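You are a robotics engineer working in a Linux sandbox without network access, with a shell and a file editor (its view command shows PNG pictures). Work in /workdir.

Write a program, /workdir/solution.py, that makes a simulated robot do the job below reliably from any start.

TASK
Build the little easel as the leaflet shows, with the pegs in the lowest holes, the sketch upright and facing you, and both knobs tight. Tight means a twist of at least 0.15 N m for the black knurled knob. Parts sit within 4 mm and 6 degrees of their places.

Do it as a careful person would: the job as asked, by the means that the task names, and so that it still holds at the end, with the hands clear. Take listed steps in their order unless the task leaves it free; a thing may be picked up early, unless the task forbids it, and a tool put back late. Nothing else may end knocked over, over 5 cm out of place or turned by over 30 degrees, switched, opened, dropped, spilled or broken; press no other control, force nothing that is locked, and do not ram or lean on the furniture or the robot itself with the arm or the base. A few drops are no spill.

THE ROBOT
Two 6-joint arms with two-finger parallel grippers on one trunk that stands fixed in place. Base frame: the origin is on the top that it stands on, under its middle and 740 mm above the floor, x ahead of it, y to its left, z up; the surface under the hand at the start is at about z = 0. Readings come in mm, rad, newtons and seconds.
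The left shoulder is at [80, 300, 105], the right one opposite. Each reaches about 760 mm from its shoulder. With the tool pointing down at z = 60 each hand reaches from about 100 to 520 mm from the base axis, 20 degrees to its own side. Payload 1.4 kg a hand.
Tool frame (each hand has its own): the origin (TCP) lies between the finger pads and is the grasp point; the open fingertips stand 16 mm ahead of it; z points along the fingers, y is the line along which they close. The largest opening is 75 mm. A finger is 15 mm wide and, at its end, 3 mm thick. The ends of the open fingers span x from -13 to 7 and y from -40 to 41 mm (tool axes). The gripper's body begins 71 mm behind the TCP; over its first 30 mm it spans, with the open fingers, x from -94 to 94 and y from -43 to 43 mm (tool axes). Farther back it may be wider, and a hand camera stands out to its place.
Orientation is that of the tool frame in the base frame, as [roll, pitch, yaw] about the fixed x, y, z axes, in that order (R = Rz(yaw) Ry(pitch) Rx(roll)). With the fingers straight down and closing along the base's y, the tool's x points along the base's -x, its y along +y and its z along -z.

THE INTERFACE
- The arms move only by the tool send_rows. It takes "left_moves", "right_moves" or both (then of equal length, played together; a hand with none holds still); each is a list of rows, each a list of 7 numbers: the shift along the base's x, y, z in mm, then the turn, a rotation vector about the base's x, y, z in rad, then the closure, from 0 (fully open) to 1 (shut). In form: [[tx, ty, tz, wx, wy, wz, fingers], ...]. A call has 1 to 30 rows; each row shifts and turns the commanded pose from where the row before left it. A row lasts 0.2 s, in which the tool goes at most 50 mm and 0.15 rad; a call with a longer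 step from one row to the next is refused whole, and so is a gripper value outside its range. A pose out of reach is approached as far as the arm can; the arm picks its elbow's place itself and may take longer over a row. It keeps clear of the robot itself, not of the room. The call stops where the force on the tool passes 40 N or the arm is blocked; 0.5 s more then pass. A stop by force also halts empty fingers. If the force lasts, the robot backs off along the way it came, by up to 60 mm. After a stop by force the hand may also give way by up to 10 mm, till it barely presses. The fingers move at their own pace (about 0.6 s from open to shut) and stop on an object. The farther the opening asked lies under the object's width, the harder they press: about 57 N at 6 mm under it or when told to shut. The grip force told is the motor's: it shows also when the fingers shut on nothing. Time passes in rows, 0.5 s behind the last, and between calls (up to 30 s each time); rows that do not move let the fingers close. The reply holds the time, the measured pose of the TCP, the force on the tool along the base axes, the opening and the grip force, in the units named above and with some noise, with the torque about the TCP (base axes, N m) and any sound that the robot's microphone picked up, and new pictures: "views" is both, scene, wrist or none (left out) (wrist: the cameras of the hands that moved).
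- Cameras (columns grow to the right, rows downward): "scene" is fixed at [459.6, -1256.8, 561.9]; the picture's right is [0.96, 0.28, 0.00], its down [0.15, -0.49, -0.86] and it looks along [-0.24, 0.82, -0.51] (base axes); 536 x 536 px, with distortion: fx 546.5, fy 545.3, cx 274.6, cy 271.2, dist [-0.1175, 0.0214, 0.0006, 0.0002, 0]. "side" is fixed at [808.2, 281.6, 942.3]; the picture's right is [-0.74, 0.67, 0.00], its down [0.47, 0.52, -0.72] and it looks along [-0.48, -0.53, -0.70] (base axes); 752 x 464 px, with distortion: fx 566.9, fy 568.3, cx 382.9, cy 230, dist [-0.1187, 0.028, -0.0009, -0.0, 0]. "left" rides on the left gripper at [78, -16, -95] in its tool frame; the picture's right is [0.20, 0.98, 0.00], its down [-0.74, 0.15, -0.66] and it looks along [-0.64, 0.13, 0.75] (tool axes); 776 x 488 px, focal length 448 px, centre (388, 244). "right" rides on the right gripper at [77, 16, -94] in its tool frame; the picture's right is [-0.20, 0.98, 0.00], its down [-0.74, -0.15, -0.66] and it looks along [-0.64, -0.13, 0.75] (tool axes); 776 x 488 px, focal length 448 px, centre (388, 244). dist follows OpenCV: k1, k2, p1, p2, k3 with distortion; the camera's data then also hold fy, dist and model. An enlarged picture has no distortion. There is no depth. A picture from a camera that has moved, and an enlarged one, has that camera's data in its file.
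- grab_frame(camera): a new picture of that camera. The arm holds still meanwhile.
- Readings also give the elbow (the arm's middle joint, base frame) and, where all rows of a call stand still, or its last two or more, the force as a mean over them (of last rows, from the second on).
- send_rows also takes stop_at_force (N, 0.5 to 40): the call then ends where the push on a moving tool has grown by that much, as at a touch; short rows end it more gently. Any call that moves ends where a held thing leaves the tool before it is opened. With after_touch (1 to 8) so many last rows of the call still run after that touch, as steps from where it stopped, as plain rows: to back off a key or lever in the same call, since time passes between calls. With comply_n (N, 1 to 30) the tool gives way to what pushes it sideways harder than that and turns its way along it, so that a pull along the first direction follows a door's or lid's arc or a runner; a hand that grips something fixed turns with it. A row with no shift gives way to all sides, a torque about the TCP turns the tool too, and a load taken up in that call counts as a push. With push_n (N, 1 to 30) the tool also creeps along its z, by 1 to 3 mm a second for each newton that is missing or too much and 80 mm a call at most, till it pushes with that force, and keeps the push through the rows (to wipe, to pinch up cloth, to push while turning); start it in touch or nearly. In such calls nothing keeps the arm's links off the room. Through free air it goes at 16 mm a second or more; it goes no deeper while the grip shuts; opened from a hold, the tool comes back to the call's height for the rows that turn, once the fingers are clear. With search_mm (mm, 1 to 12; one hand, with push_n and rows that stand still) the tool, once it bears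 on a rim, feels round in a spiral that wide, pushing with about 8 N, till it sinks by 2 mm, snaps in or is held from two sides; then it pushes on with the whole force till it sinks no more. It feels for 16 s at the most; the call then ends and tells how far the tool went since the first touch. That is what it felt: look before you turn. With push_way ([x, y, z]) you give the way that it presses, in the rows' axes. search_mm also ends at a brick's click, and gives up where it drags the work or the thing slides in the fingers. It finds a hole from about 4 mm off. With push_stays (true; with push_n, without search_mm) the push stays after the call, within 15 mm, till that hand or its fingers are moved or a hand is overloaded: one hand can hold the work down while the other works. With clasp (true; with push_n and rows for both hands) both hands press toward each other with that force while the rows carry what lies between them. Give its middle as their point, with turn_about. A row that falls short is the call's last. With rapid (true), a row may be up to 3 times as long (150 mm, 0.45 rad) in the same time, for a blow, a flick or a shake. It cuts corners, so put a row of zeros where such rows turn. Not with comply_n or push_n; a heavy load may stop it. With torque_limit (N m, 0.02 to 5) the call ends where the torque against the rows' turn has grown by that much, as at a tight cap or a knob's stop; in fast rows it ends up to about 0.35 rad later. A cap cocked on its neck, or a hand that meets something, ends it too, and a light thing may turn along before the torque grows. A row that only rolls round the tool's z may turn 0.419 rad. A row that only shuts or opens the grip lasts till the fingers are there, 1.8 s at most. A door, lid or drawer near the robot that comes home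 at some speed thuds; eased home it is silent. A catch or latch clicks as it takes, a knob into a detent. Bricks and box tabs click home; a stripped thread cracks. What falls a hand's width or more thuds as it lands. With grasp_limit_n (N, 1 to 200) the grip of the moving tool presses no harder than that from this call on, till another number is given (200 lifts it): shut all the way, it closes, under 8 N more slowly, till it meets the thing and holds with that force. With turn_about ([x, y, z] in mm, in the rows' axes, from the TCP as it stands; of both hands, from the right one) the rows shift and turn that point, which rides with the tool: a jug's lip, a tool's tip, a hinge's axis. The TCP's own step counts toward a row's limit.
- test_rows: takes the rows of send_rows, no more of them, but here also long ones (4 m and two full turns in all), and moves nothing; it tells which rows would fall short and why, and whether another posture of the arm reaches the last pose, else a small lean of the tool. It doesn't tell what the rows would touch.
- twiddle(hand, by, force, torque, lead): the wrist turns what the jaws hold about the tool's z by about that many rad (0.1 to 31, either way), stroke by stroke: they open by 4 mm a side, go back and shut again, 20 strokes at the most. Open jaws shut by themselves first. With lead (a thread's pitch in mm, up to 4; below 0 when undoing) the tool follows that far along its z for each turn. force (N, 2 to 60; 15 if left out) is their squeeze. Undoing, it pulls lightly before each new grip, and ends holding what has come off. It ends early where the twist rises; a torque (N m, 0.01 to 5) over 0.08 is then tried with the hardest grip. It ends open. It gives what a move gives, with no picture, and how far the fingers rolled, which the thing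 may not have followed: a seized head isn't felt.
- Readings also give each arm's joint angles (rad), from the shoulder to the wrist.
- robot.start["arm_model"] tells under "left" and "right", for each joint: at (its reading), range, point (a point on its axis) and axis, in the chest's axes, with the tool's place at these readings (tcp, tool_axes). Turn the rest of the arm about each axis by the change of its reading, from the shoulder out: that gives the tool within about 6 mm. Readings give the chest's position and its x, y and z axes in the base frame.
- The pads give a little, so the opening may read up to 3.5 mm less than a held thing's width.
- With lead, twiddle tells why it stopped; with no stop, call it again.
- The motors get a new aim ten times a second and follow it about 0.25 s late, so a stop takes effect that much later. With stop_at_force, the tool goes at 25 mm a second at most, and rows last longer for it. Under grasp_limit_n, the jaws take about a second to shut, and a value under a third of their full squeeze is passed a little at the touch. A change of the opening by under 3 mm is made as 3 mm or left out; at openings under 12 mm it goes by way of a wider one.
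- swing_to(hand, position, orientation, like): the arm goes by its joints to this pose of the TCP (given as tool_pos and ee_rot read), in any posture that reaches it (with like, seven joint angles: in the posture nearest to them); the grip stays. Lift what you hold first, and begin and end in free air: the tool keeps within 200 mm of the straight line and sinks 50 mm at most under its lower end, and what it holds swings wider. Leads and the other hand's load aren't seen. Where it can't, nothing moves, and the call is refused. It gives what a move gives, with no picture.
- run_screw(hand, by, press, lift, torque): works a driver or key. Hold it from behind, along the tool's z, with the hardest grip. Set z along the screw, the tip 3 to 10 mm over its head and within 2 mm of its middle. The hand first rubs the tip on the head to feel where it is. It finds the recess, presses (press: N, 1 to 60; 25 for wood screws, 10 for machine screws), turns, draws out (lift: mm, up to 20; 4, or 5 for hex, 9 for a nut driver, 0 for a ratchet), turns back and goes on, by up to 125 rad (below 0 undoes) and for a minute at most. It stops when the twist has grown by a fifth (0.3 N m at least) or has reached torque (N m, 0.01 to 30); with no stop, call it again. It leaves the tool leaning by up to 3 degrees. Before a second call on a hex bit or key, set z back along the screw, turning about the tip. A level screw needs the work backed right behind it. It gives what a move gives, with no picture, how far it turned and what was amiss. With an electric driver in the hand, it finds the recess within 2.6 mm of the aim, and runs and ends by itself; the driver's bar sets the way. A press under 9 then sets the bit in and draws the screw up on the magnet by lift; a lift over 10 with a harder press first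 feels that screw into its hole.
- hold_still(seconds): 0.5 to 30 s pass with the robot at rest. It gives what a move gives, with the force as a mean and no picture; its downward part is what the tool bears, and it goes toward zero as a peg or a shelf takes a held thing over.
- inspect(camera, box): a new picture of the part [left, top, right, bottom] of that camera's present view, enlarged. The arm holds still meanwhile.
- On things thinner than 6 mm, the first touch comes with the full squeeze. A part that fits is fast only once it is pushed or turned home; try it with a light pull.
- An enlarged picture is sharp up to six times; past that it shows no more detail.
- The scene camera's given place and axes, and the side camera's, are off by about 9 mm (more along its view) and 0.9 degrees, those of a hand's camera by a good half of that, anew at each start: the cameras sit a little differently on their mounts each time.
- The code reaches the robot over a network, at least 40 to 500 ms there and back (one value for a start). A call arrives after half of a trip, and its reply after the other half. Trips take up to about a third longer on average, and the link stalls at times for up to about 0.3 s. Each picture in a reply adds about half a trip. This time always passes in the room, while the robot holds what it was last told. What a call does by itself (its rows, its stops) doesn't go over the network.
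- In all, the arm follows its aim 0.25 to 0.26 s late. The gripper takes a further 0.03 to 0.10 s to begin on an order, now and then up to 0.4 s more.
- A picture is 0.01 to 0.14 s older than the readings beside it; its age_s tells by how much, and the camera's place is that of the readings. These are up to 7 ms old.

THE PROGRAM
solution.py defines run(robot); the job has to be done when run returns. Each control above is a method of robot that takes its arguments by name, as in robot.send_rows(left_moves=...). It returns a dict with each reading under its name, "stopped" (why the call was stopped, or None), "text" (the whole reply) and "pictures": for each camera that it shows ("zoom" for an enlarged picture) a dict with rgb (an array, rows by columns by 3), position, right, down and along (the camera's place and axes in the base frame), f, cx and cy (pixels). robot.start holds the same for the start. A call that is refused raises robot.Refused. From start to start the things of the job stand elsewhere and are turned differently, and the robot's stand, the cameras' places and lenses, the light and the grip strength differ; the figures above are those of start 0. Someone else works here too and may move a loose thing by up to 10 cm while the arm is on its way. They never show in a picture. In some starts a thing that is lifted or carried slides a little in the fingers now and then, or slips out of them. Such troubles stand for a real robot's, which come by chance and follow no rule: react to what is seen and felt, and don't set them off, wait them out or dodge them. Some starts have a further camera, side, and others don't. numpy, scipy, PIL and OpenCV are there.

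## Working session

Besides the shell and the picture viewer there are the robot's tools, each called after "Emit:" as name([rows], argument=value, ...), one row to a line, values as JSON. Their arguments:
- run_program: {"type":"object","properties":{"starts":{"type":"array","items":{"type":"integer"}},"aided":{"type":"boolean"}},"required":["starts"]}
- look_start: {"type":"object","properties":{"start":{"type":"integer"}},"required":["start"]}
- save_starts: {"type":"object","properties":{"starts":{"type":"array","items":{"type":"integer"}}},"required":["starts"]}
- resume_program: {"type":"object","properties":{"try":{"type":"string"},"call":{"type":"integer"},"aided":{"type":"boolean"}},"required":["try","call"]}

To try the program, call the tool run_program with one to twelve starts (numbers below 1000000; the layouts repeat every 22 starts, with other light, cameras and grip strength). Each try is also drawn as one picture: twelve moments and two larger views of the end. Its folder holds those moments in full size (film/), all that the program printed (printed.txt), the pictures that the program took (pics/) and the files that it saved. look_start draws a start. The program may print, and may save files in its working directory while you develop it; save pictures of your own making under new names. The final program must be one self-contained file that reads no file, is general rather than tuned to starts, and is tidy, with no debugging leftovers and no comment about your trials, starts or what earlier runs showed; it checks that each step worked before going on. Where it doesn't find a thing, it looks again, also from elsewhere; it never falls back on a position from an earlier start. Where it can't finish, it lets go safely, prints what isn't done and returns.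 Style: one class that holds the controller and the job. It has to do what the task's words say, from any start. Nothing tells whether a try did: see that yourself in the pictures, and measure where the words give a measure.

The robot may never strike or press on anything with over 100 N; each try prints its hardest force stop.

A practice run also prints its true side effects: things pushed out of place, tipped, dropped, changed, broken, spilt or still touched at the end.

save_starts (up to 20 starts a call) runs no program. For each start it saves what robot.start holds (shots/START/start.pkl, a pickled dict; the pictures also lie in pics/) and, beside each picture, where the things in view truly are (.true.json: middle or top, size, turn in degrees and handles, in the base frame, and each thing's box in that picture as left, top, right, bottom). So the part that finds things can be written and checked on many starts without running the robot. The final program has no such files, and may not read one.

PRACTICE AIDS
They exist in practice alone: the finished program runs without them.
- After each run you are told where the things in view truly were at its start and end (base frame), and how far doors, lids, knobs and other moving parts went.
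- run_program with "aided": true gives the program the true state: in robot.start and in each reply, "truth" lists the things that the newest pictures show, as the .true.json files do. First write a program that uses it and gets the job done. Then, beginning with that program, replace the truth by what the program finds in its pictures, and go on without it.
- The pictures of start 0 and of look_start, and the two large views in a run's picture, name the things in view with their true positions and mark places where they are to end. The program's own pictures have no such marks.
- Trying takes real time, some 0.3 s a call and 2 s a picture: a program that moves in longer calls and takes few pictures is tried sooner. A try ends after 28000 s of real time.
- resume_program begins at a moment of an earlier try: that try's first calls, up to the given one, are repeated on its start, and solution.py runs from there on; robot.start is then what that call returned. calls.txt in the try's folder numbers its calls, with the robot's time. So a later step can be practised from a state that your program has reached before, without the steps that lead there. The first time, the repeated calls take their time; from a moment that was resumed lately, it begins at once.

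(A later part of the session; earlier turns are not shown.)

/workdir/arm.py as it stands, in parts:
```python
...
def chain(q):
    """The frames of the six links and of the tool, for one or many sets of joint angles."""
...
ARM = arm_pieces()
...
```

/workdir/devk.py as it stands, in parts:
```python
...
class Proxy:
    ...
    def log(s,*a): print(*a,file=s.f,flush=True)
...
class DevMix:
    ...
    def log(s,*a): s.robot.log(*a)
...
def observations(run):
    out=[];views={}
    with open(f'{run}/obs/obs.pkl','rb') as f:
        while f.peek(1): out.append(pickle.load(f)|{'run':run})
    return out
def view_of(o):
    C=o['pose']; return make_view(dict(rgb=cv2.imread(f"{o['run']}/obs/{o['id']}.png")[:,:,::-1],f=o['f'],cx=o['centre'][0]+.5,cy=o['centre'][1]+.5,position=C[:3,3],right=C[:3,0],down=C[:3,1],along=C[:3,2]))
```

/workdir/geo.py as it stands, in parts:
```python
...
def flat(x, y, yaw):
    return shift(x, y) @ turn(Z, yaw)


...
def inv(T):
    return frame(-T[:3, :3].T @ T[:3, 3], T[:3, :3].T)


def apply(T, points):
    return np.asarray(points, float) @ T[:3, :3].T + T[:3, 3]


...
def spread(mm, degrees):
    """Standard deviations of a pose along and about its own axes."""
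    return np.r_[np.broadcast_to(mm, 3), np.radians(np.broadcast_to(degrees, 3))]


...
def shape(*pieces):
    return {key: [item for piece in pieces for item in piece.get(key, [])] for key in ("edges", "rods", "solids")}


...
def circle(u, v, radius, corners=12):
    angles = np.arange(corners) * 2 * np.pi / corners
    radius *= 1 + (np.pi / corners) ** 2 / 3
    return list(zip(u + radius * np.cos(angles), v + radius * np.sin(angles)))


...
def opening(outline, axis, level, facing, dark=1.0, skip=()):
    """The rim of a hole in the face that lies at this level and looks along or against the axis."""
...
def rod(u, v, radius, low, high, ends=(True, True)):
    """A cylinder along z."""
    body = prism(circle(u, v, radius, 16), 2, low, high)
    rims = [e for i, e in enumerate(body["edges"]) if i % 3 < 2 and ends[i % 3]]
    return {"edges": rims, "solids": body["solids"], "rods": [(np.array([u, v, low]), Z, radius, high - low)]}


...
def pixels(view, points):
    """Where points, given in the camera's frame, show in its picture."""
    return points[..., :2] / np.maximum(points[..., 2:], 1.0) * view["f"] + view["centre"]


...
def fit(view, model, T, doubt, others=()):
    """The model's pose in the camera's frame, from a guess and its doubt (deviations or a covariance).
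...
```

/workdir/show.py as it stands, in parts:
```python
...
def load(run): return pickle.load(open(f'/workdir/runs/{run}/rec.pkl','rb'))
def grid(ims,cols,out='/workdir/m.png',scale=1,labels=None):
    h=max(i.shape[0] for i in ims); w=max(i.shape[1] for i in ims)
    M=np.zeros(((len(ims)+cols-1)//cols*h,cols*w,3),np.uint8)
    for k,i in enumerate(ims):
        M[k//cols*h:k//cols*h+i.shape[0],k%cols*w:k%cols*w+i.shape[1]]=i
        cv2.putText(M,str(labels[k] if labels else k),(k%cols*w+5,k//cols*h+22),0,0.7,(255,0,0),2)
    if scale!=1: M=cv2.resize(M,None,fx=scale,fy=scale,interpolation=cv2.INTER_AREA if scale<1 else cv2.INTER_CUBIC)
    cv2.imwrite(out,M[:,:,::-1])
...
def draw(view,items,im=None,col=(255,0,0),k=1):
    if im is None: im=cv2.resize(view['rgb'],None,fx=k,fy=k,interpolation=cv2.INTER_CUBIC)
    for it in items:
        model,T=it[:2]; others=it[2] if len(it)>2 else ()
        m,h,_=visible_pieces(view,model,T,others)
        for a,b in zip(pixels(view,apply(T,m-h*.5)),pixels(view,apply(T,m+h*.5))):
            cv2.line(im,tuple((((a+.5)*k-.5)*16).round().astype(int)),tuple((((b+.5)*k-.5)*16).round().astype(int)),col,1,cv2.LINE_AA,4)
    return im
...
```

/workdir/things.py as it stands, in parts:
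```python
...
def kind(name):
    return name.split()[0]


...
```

```bash
cd /workdir; grep -n "stroke" runs/022_start0/log.txt | cut -c1-220 | head -8; awk '/CK knob2/,/CK tknob2/' runs/022_start0/log.txt | grep "^#.* r " | tail -14 | cut -c1-200; ls runs/022_start0/ov | sed -n '20,60p' | tr '\n' ' '
```

```text
285:stroke None [0.03, 0.2, 0.08] 
305:stroke None [0.05, 0.09, 0.07] h: 28.5
325:stroke None [0.05, 0.13, 0.08] h: 28.1
345:stroke None [0.15, 0.21, 0.08] h: 28.9
365:stroke None [0.04, 0.15, 0.08] th: 28.1
385:stroke None [0.14, 0.13, 0.08] h: 28.5
405:stroke None [0.03, 0.23, 0.08] h: 28.5
425:stroke None [0.03, 0.15, 0.13] h: 27.8
#629 t1031 r 24r [-3.4 15.8  9.3] [   3.7   -4.7 -104. ] c1.00 {'torque_limit': 0.25} -> [ 456.9 -243.4  259.4] F [-6.3 -4.2  0.1] T [0.14 0.13 0.08] w 28.5 g 56.7 
#630 t1032 r 1r [-2.   0.4 -1.1] [0.6 0.6 0.6] c1.00  -> [ 456.9 -244.8  259.6] F [3.1 3.6 4.3] T [0.02 0.1  0.04] w 28.5 g 56.6 
#631 t1033 r 1r [0. 0. 0.] [0. 0. 0.] c0.44 {'grasp_limit_n': 200} -> [ 456.1 -245.8  259.5] F [-5.7 -3.  -5.3] T [-0.03 -0.04 -0.05] w 41.4 g 0.0 
#633 t1038 r 17r [  5.6 -17.4  -9.1] [ -4.    3.8 102.7] c0.44  -> [ 462.  -263.   249.8] F [-8.   2.5 -5.4] T [-0.05 -0.02 -0.09] w 41.4 g 0.0 
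#634 t1039 r 1r [0. 0. 0.] [0. 0. 0.] c1.00 {'grasp_limit_n': 200} -> [ 461.4 -263.4  250.4] F [-1.1  2.   0. ] T [-0.09  0.   -0.06] w 28.9 g 56.9 
#635 t1044 r 24r [-3.2 15.8  9.4] [   3.6   -4.4 -103.9] c1.00 {'torque_limit': 0.25} -> [ 457.  -245.1  259.7] F [-5.5 -2.9 -2. ] T [0.03 0.23 0.08] w 28.5 g 57.0 
#636 t1045 r 1r [-2.3 -0.2  0. ] [-0.   0.7  0.9] c1.00  -> [ 456.5 -246.1  260. ] F [4.  4.9 5.9] T [-0.06  0.09  0.04] w 28.5 g 57.4 
#637 t1046 r 1r [0. 0. 0.] [0. 0. 0.] c0.44 {'grasp_limit_n': 200} -> [ 456.7 -246.5  259.5] F [2.4 1.3 3.2] T [-0.06 -0.04  0.  ] w 41.4 g 0.1 
#639 t1051 r 17r [  5.6 -15.9  -9.3] [ -3.7   3.8 102.9] c0.44  -> [ 462.6 -262.8  250.2] F [-6.5  2.6 -5.1] T [-0.03 -0.04 -0.08] w 41.4 g 0.1 
#640 t1052 r 1r [0. 0. 0.] [0. 0. 0.] c1.00 {'grasp_limit_n': 200} -> [ 462.1 -263.1  250.4] F [ 5.8 -0.7  8.2] T [-0.21  0.14 -0.09] w 27.8 g 57.3 
#641 t1057 r 24r [-3.2 15.9  9.3] [   3.7   -4.5 -103.9] c1.00 {'torque_limit': 0.25} -> [ 457.2 -245.2  259.7] F [-4.3 -2.7 -1.5] T [0.03 0.15 0.13] w 27.8 g 56.7 
#642 t1058 r 1r [-2.2 -0.1 -0. ] [0.3 0.5 0.7] c1.00  -> [ 457.2 -246.1  260.3] F [4.2 4.3 6.4] T [-0.08  0.09  0.02] w 27.8 g 56.9 
#643 t1059 r 1r [0. 0. 0.] [0. 0. 0.] c0.44 {'grasp_limit_n': 200} -> [ 454.8 -247.7  257.2] F [-1.   0.8 -3. ] T [-0.09  0.01 -0.01] w 41.8 g 0.0 
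#645 t1063 r 17r [  5.5 -15.8  -9.4] [ -4.    4.  103.2] c0.44  -> [ 463.3 -262.6  249.8] F [-3.1  2.2 -3.4] T [-0.07 -0.09 -0.04] w 41.8 g 0.1 
0571_scene.jpg 0573_right.jpg 0577_right.jpg 0579_right.jpg 0583_right.jpg 0585_right.jpg 0590_right.jpg 0592_right.jpg 0594_right.jpg 0602_right.jpg 0608_right.jpg 0614_right.jpg 0620_right.jpg 0626_right.jpg 0632_right.jpg 0638_right.jpg 0644_right.jpg 0648_right.jpg 0650_right.jpg 0656_right.jpg 0657_scene.jpg 0658_side.jpg 0662_right.jpg 0663_scene.jpg 0664_side.jpg 0666_right.jpg 0671_right.jpg 0672_scene.jpg 0673_side.jpg 0675_right.jpg 0679_right.jpg 0680_scene.jpg 0681_side.jpg 0684_right.jpg 0688_right.jpg 0689_scene.jpg 0690_side.jpg 0692_right.jpg 0697_right.jpg 0698_scene.jpg 0699_side.jpg 
```

```bash
cd /workdir; python3 - <<'E'
import cv2
from show import grid
R='runs/022_start0/'
fs=['obs/0571_scene.png','obs/0573_right.png','obs/0666_right.png','obs/0663_scene.png','obs/0664_side.png','ov/0664_side.jpg']
grid([cv2.imread(R+f)[:,:,::-1] for f in fs],3,labels=fs,scale=.7)
E
```

```text
(no output)
```

View /workdir/m.png

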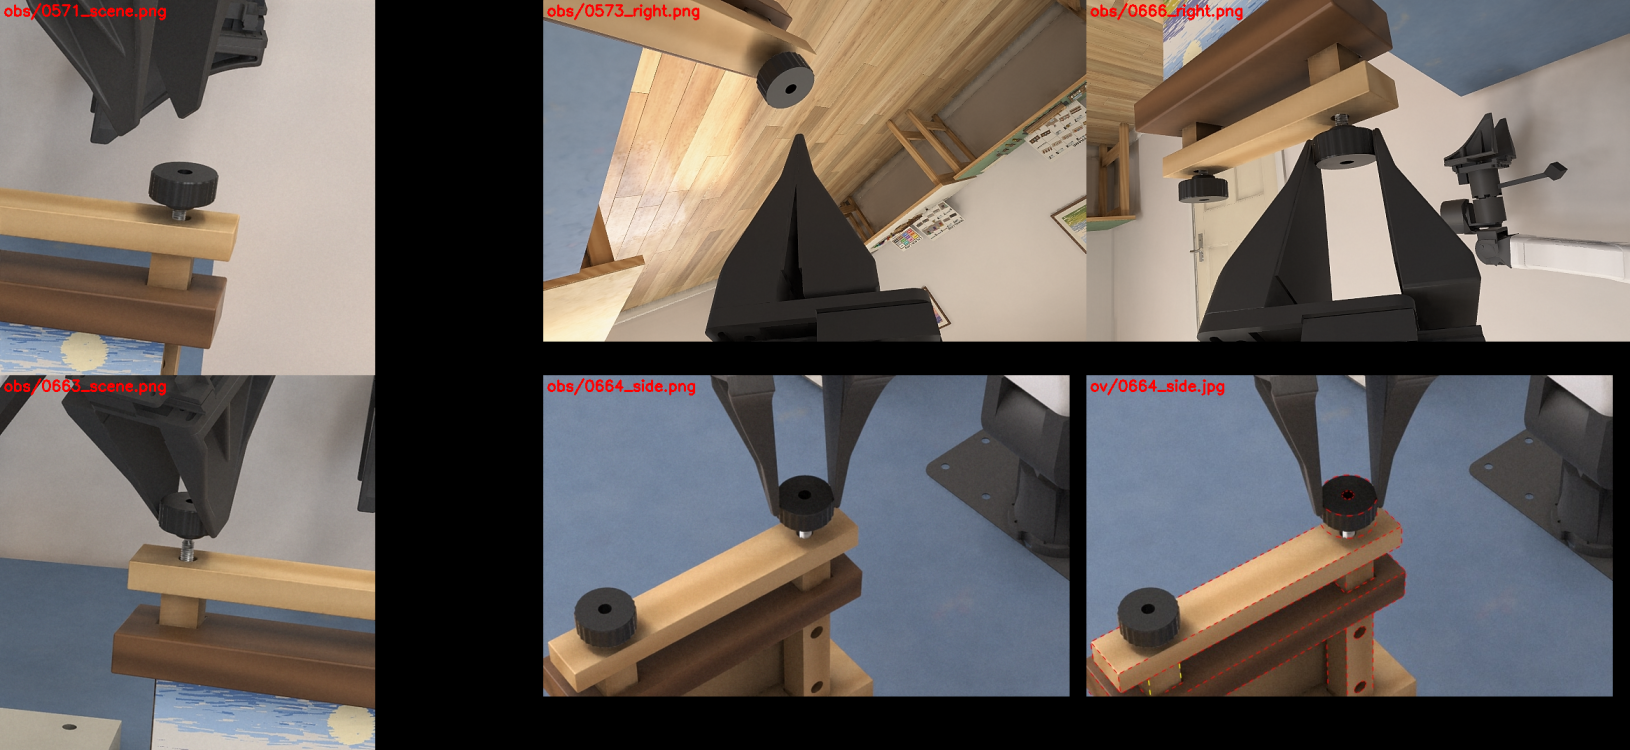

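```bash
cd /workdir; cat > t_k.py <<'E'
from devk import *
from show import *
obs=[o for o in observations('runs/022_start0') if kind(o['name'])=='knob' and o['found']['pieces']>20]
print([o['id']+o['name'][-1] for o in obs][:60])
import itertools
def model(rb,hb,R,H=16): return shape(rod(0,0,R,hb,H),rod(0,0,rb,0,hb,(True,False)),opening(circle(0,0,3.1,8),2,H,1))
ims=[]
for o in obs:
    if o['id'] in('0571_scene','0666_right','0664_side','0644_right','0632_right','0656_right','0662_right','0650_right'):
        v=view_of(o); f=fit(v,model(9,4,14.8),o['found']['pose'],spread(1.5,1.),o['screens']); T=f['pose']
        c=pixels(v,apply(T,8*Z)); r=int(v['f']/T[2,3]*26); k=380/(2*r)
        for im in(cv2.resize((255*(v['rgb']/255.)**.6).astype('u1'),None,fx=k,fy=k,interpolation=cv2.INTER_CUBIC),draw(v,[(model(9,4,14.8),T,o['screens'])],k=k)):
            x,y=(c*k).astype(int); ims.append(im[max(y-190,0):y+190,max(x-190,0):x+190])
        print(o['id'],o['found']['share'],f['share'])
grid(ims,4)
E
python3 t_k.py
```

```text
['0540_right2', '0542_right2', '0548_right2', '0550_side2', '0554_right2', '0555_scene2', '0556_side2', '0559_right2', '0562_right2', '0565_right2', '0570_right2', '0571_scene2', '0573_right2', '0577_right2', '0579_right2', '0583_right2', '0585_right2', '0590_right2', '0592_right2', '0594_right2', '0602_right2', '0608_right2', '0614_right2', '0620_right2', '0626_right2', '0632_right2', '0638_right2', '0644_right2', '0648_right1', '0650_right1', '0656_right1', '0658_side1', '0662_right1', '0664_side1', '0666_right1', '0671_right1', '0673_side1', '0675_right1', '0679_right1', '0681_side1', '0684_right1', '0688_right1', '0690_side1', '0692_right1', '0697_right1', '0699_side1', '0702_right1', '0704_right1', '0708_right1', '0710_side1', '0713_right1', '0716_right1',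 '0718_right1', '0723_right1', '0724_scene1', '0726_right1', '0731_right1', '0733_right1']
0571_scene 0.7777777777777778 0.9215686274509803
0632_right 0.8461538461538461 0.9090909090909091
0644_right 0.8076923076923077 0.8235294117647058
0650_right 0.9487179487179487 0.8863636363636364
0656_right 0.6774193548387096 0.7567567567567568
0662_right 0.7741935483870968 0.8055555555555556
0664_side 0.8518518518518519 1.0
0666_right 0.8064516129032258 0.8055555555555556
```

View /workdir/m.png

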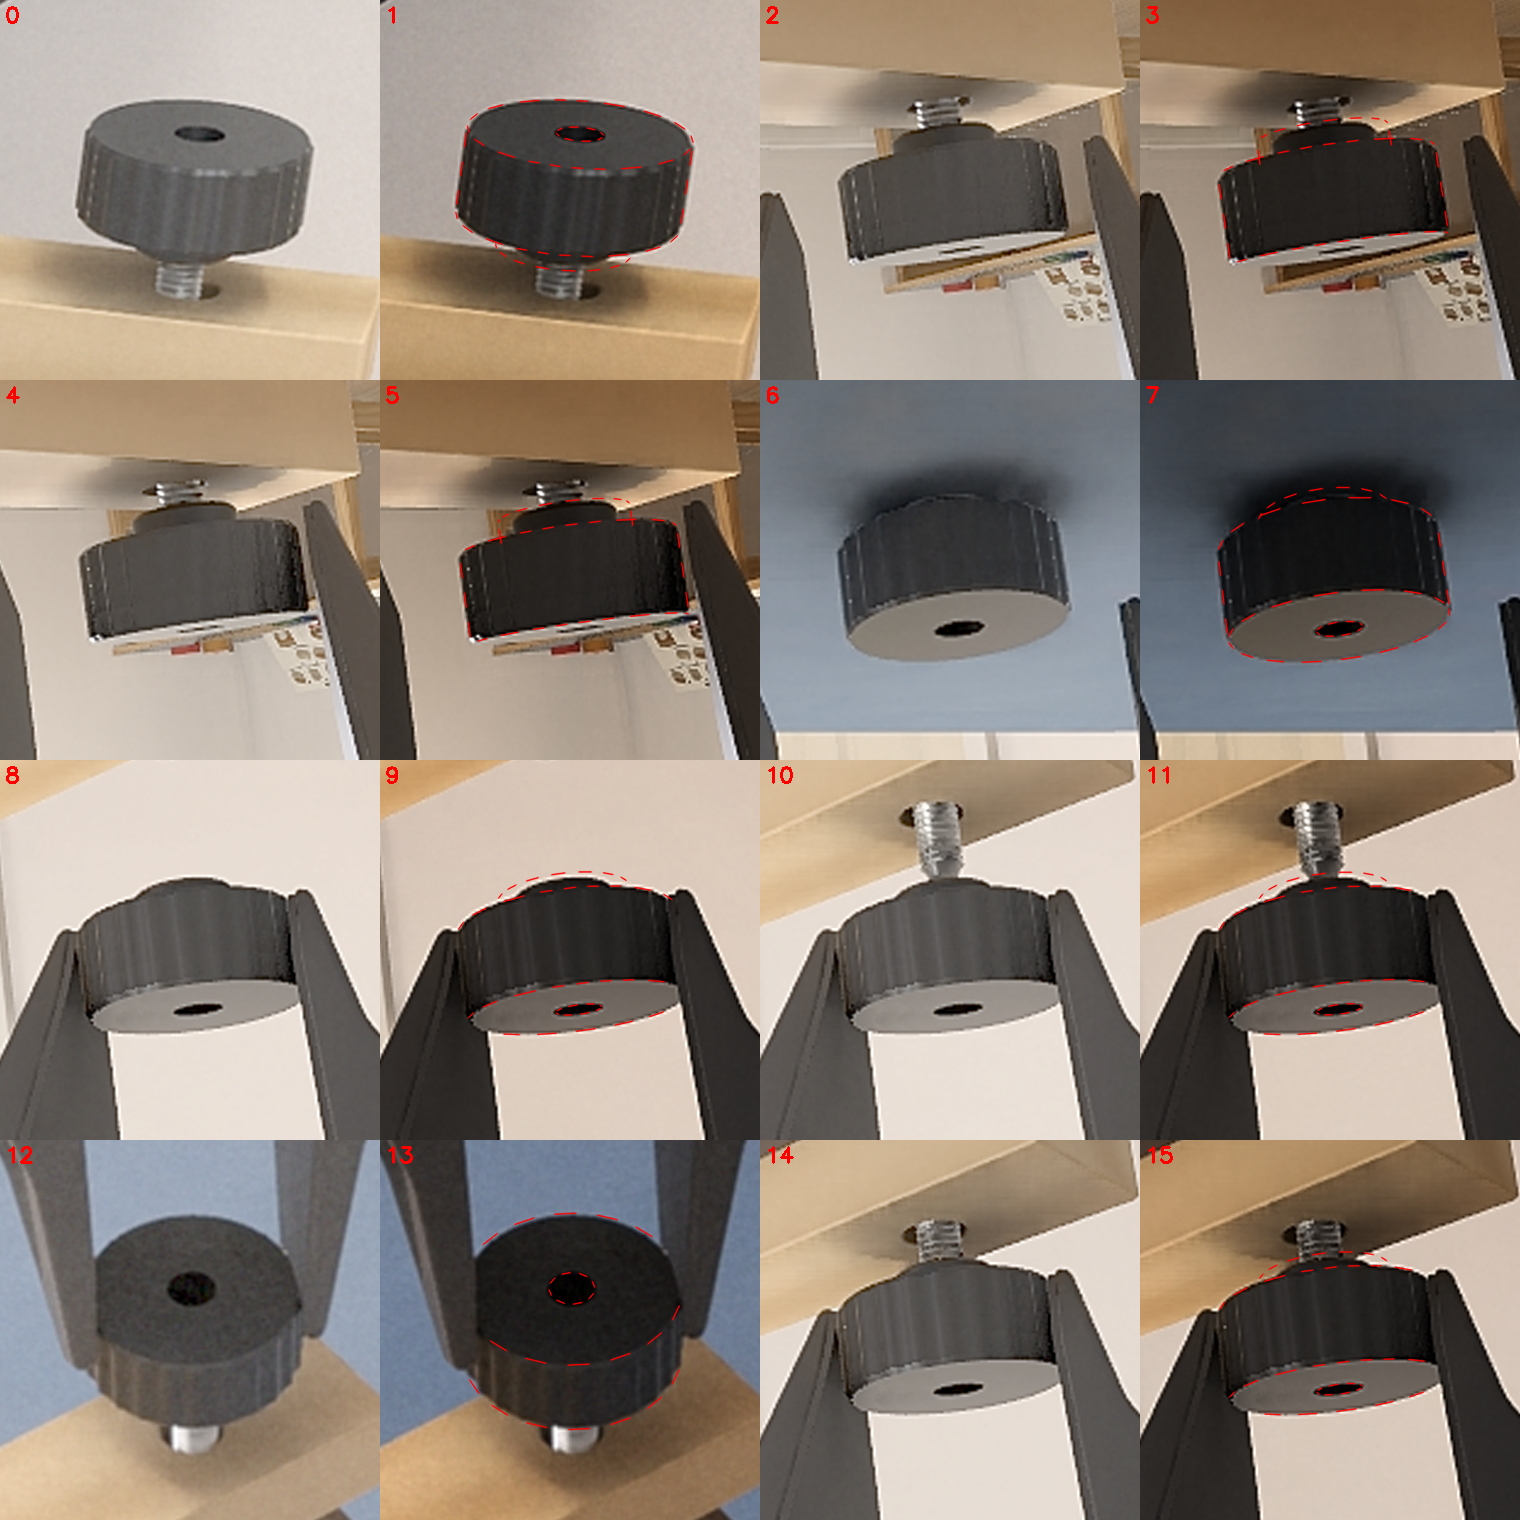

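```bash
cd /workdir; cat > t_c.py <<'E'
from fake import *
from show import *
ims=[];lab=[]
def feats(rgb):
    s=np.log(cv2.GaussianBlur(rgb.astype('f4'),(0,0),1.2)+6); u=s[...,0]-s[...,2]; l=s.mean(2)
    u0=np.percentile(u,8); m=u<u0+.12; return u-np.median(u[m]),l-np.median(l[m])
for k,i in ((1,1),(12,1),(16,1),(39,2),(24,3),(7,3),(10,1),(19,2)):
    p,t=pickle.load(open(f'runs/023_start{k}/out.pkl','rb'))[i]; u,l=feats(p['rgb'])
    ims+=[p['rgb'],cv2.applyColorMap((u/2*255).clip(0,255).astype('u1'),cv2.COLORMAP_TURBO)[:,:,::-1],cv2.applyColorMap(((l+1.5)/3*255).clip(0,255).astype('u1'),cv2.COLORMAP_TURBO)[:,:,::-1]]; lab+=[k,'u 0..2','l -1.5..1.5']
for j in range(3): ims.append(cv2.applyColorMap(np.tile(np.linspace(0,255,776),(60,1)).astype('u1'),cv2.COLORMAP_TURBO)[:,:,::-1]); lab.append('')
grid(ims,6,labels=lab,scale=.36)
E
python3 t_c.py
```

```text
(no output)
```

View /workdir/m.png

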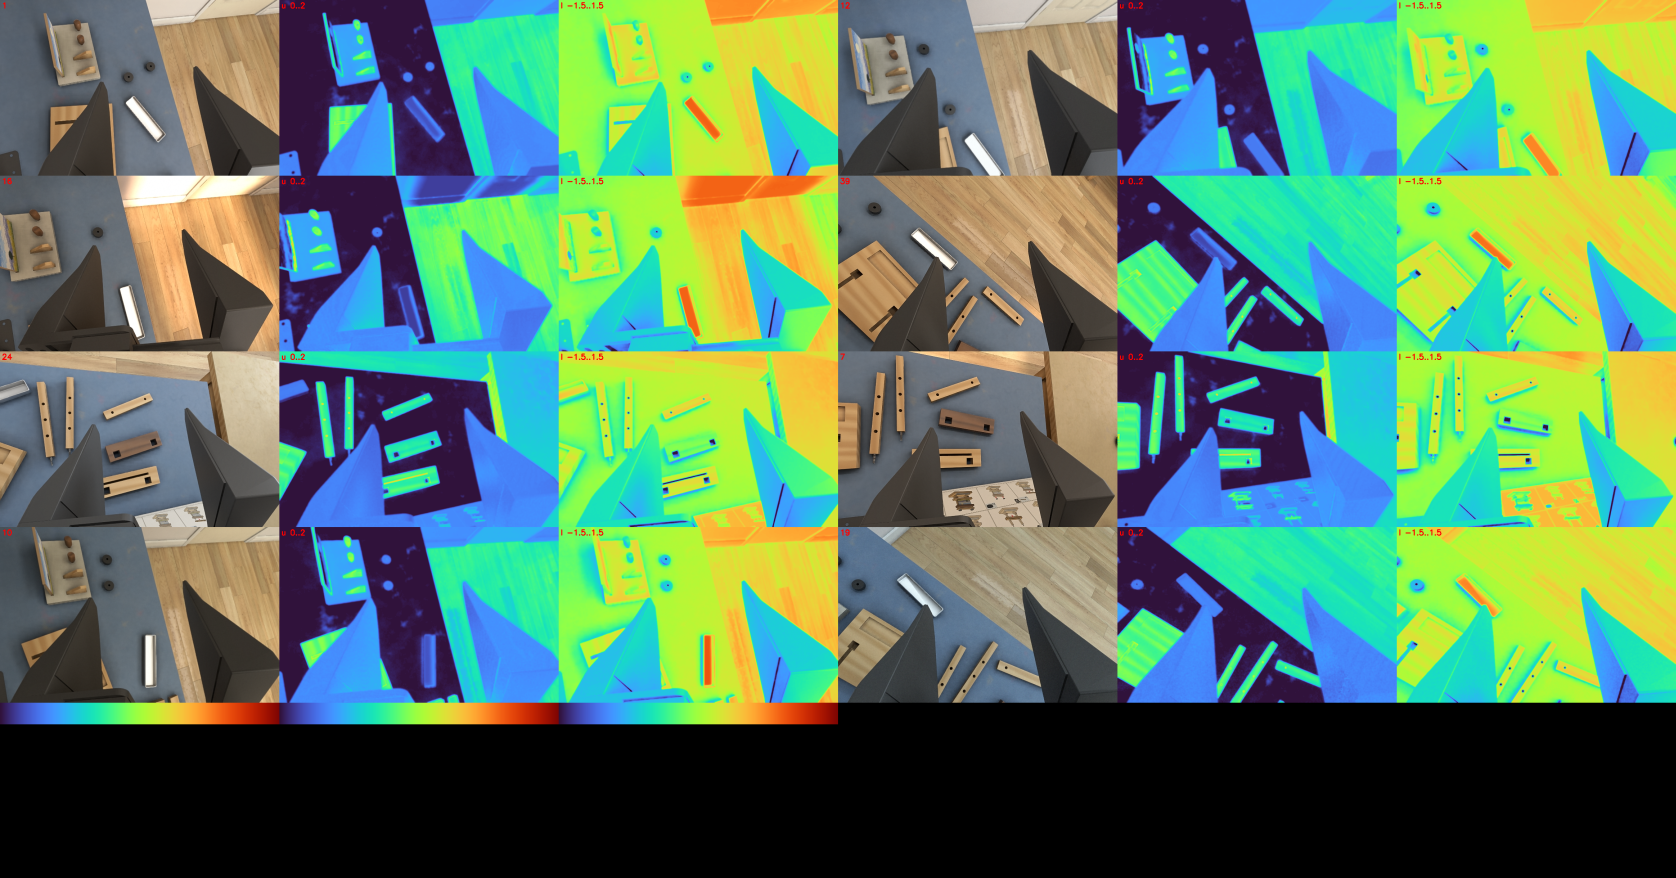

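```bash
cd /workdir; mkdir -p old/v1; cp geo.py arm.py things.py core.py job.py devk.py old/v1/; cat > t_k2.py <<'E'
from devk import *
from scipy.optimize import minimize
obs=[o for o in observations('runs/022_start0') if kind(o['name'])=='knob' and o['found']['pieces']>20 and int(o['id'][:4])<700][::2]
V=[view_of(o) for o in obs]
def model(R,hb,H,rb,z0): return shape(rod(0,0,R,hb,H),rod(0,0,rb,z0,hb,(True,False)),opening(circle(0,0,3.1,8),2,16,1))
def score(p):
    out=[]
    for o,v in zip(obs,V):
        f=fit(v,model(*p),o['found']['pose'],spread(1.,.7),o['screens']); out.append(f['share'])
    return np.mean(out)
base=[14.8,4.2,16,7,0]; print(score(base))
for i,ds in enumerate(((-.3,.2,.4),(-.5,.4,.8),(-.6,-.3),(-.5,.5),(.4,.8))):
    for d in ds:
        p=list(base); p[i]+=d; print(p,round(score(p),3))
F=chain(np.radians([-65,-10,83,79,-49,92])); H=flat(113,70,45)
for l,s,_,pts in ARM: print(l,apply(inv(H)@F[l],pts)[:,0].min().round())
E
timeout 500 python3 t_k2.py
```

```text
0.9797972192436536
[14.5, 4.2, 16, 7, 0] 0.96
[15.0, 4.2, 16, 7, 0] 0.959
[15.200000000000001, 4.2, 16, 7, 0] 0.952
[14.8, 3.7, 16, 7, 0] 0.963
[14.8, 4.6000000000000005, 16, 7, 0] 0.927
[14.8, 5.0, 16, 7, 0] 0.855
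[14.8, 4.2, 15.4, 7, 0] 0.918
[14.8, 4.2, 15.7, 7, 0] 0.963
[14.8, 4.2, 16, 6.5, 0] 0.981
[14.8, 4.2, 16, 7.5, 0] 0.958
[14.8, 4.2, 16, 7, 0.4] 0.975
[14.8, 4.2, 16, 7, 0.8] 0.945
6 -267.0
6 -325.0
6 -387.0
6 -431.0
3 -438.0
2 -397.0
1 -358.0
6 -275.0
6 -273.0
6 -361.0
6 -353.0
```

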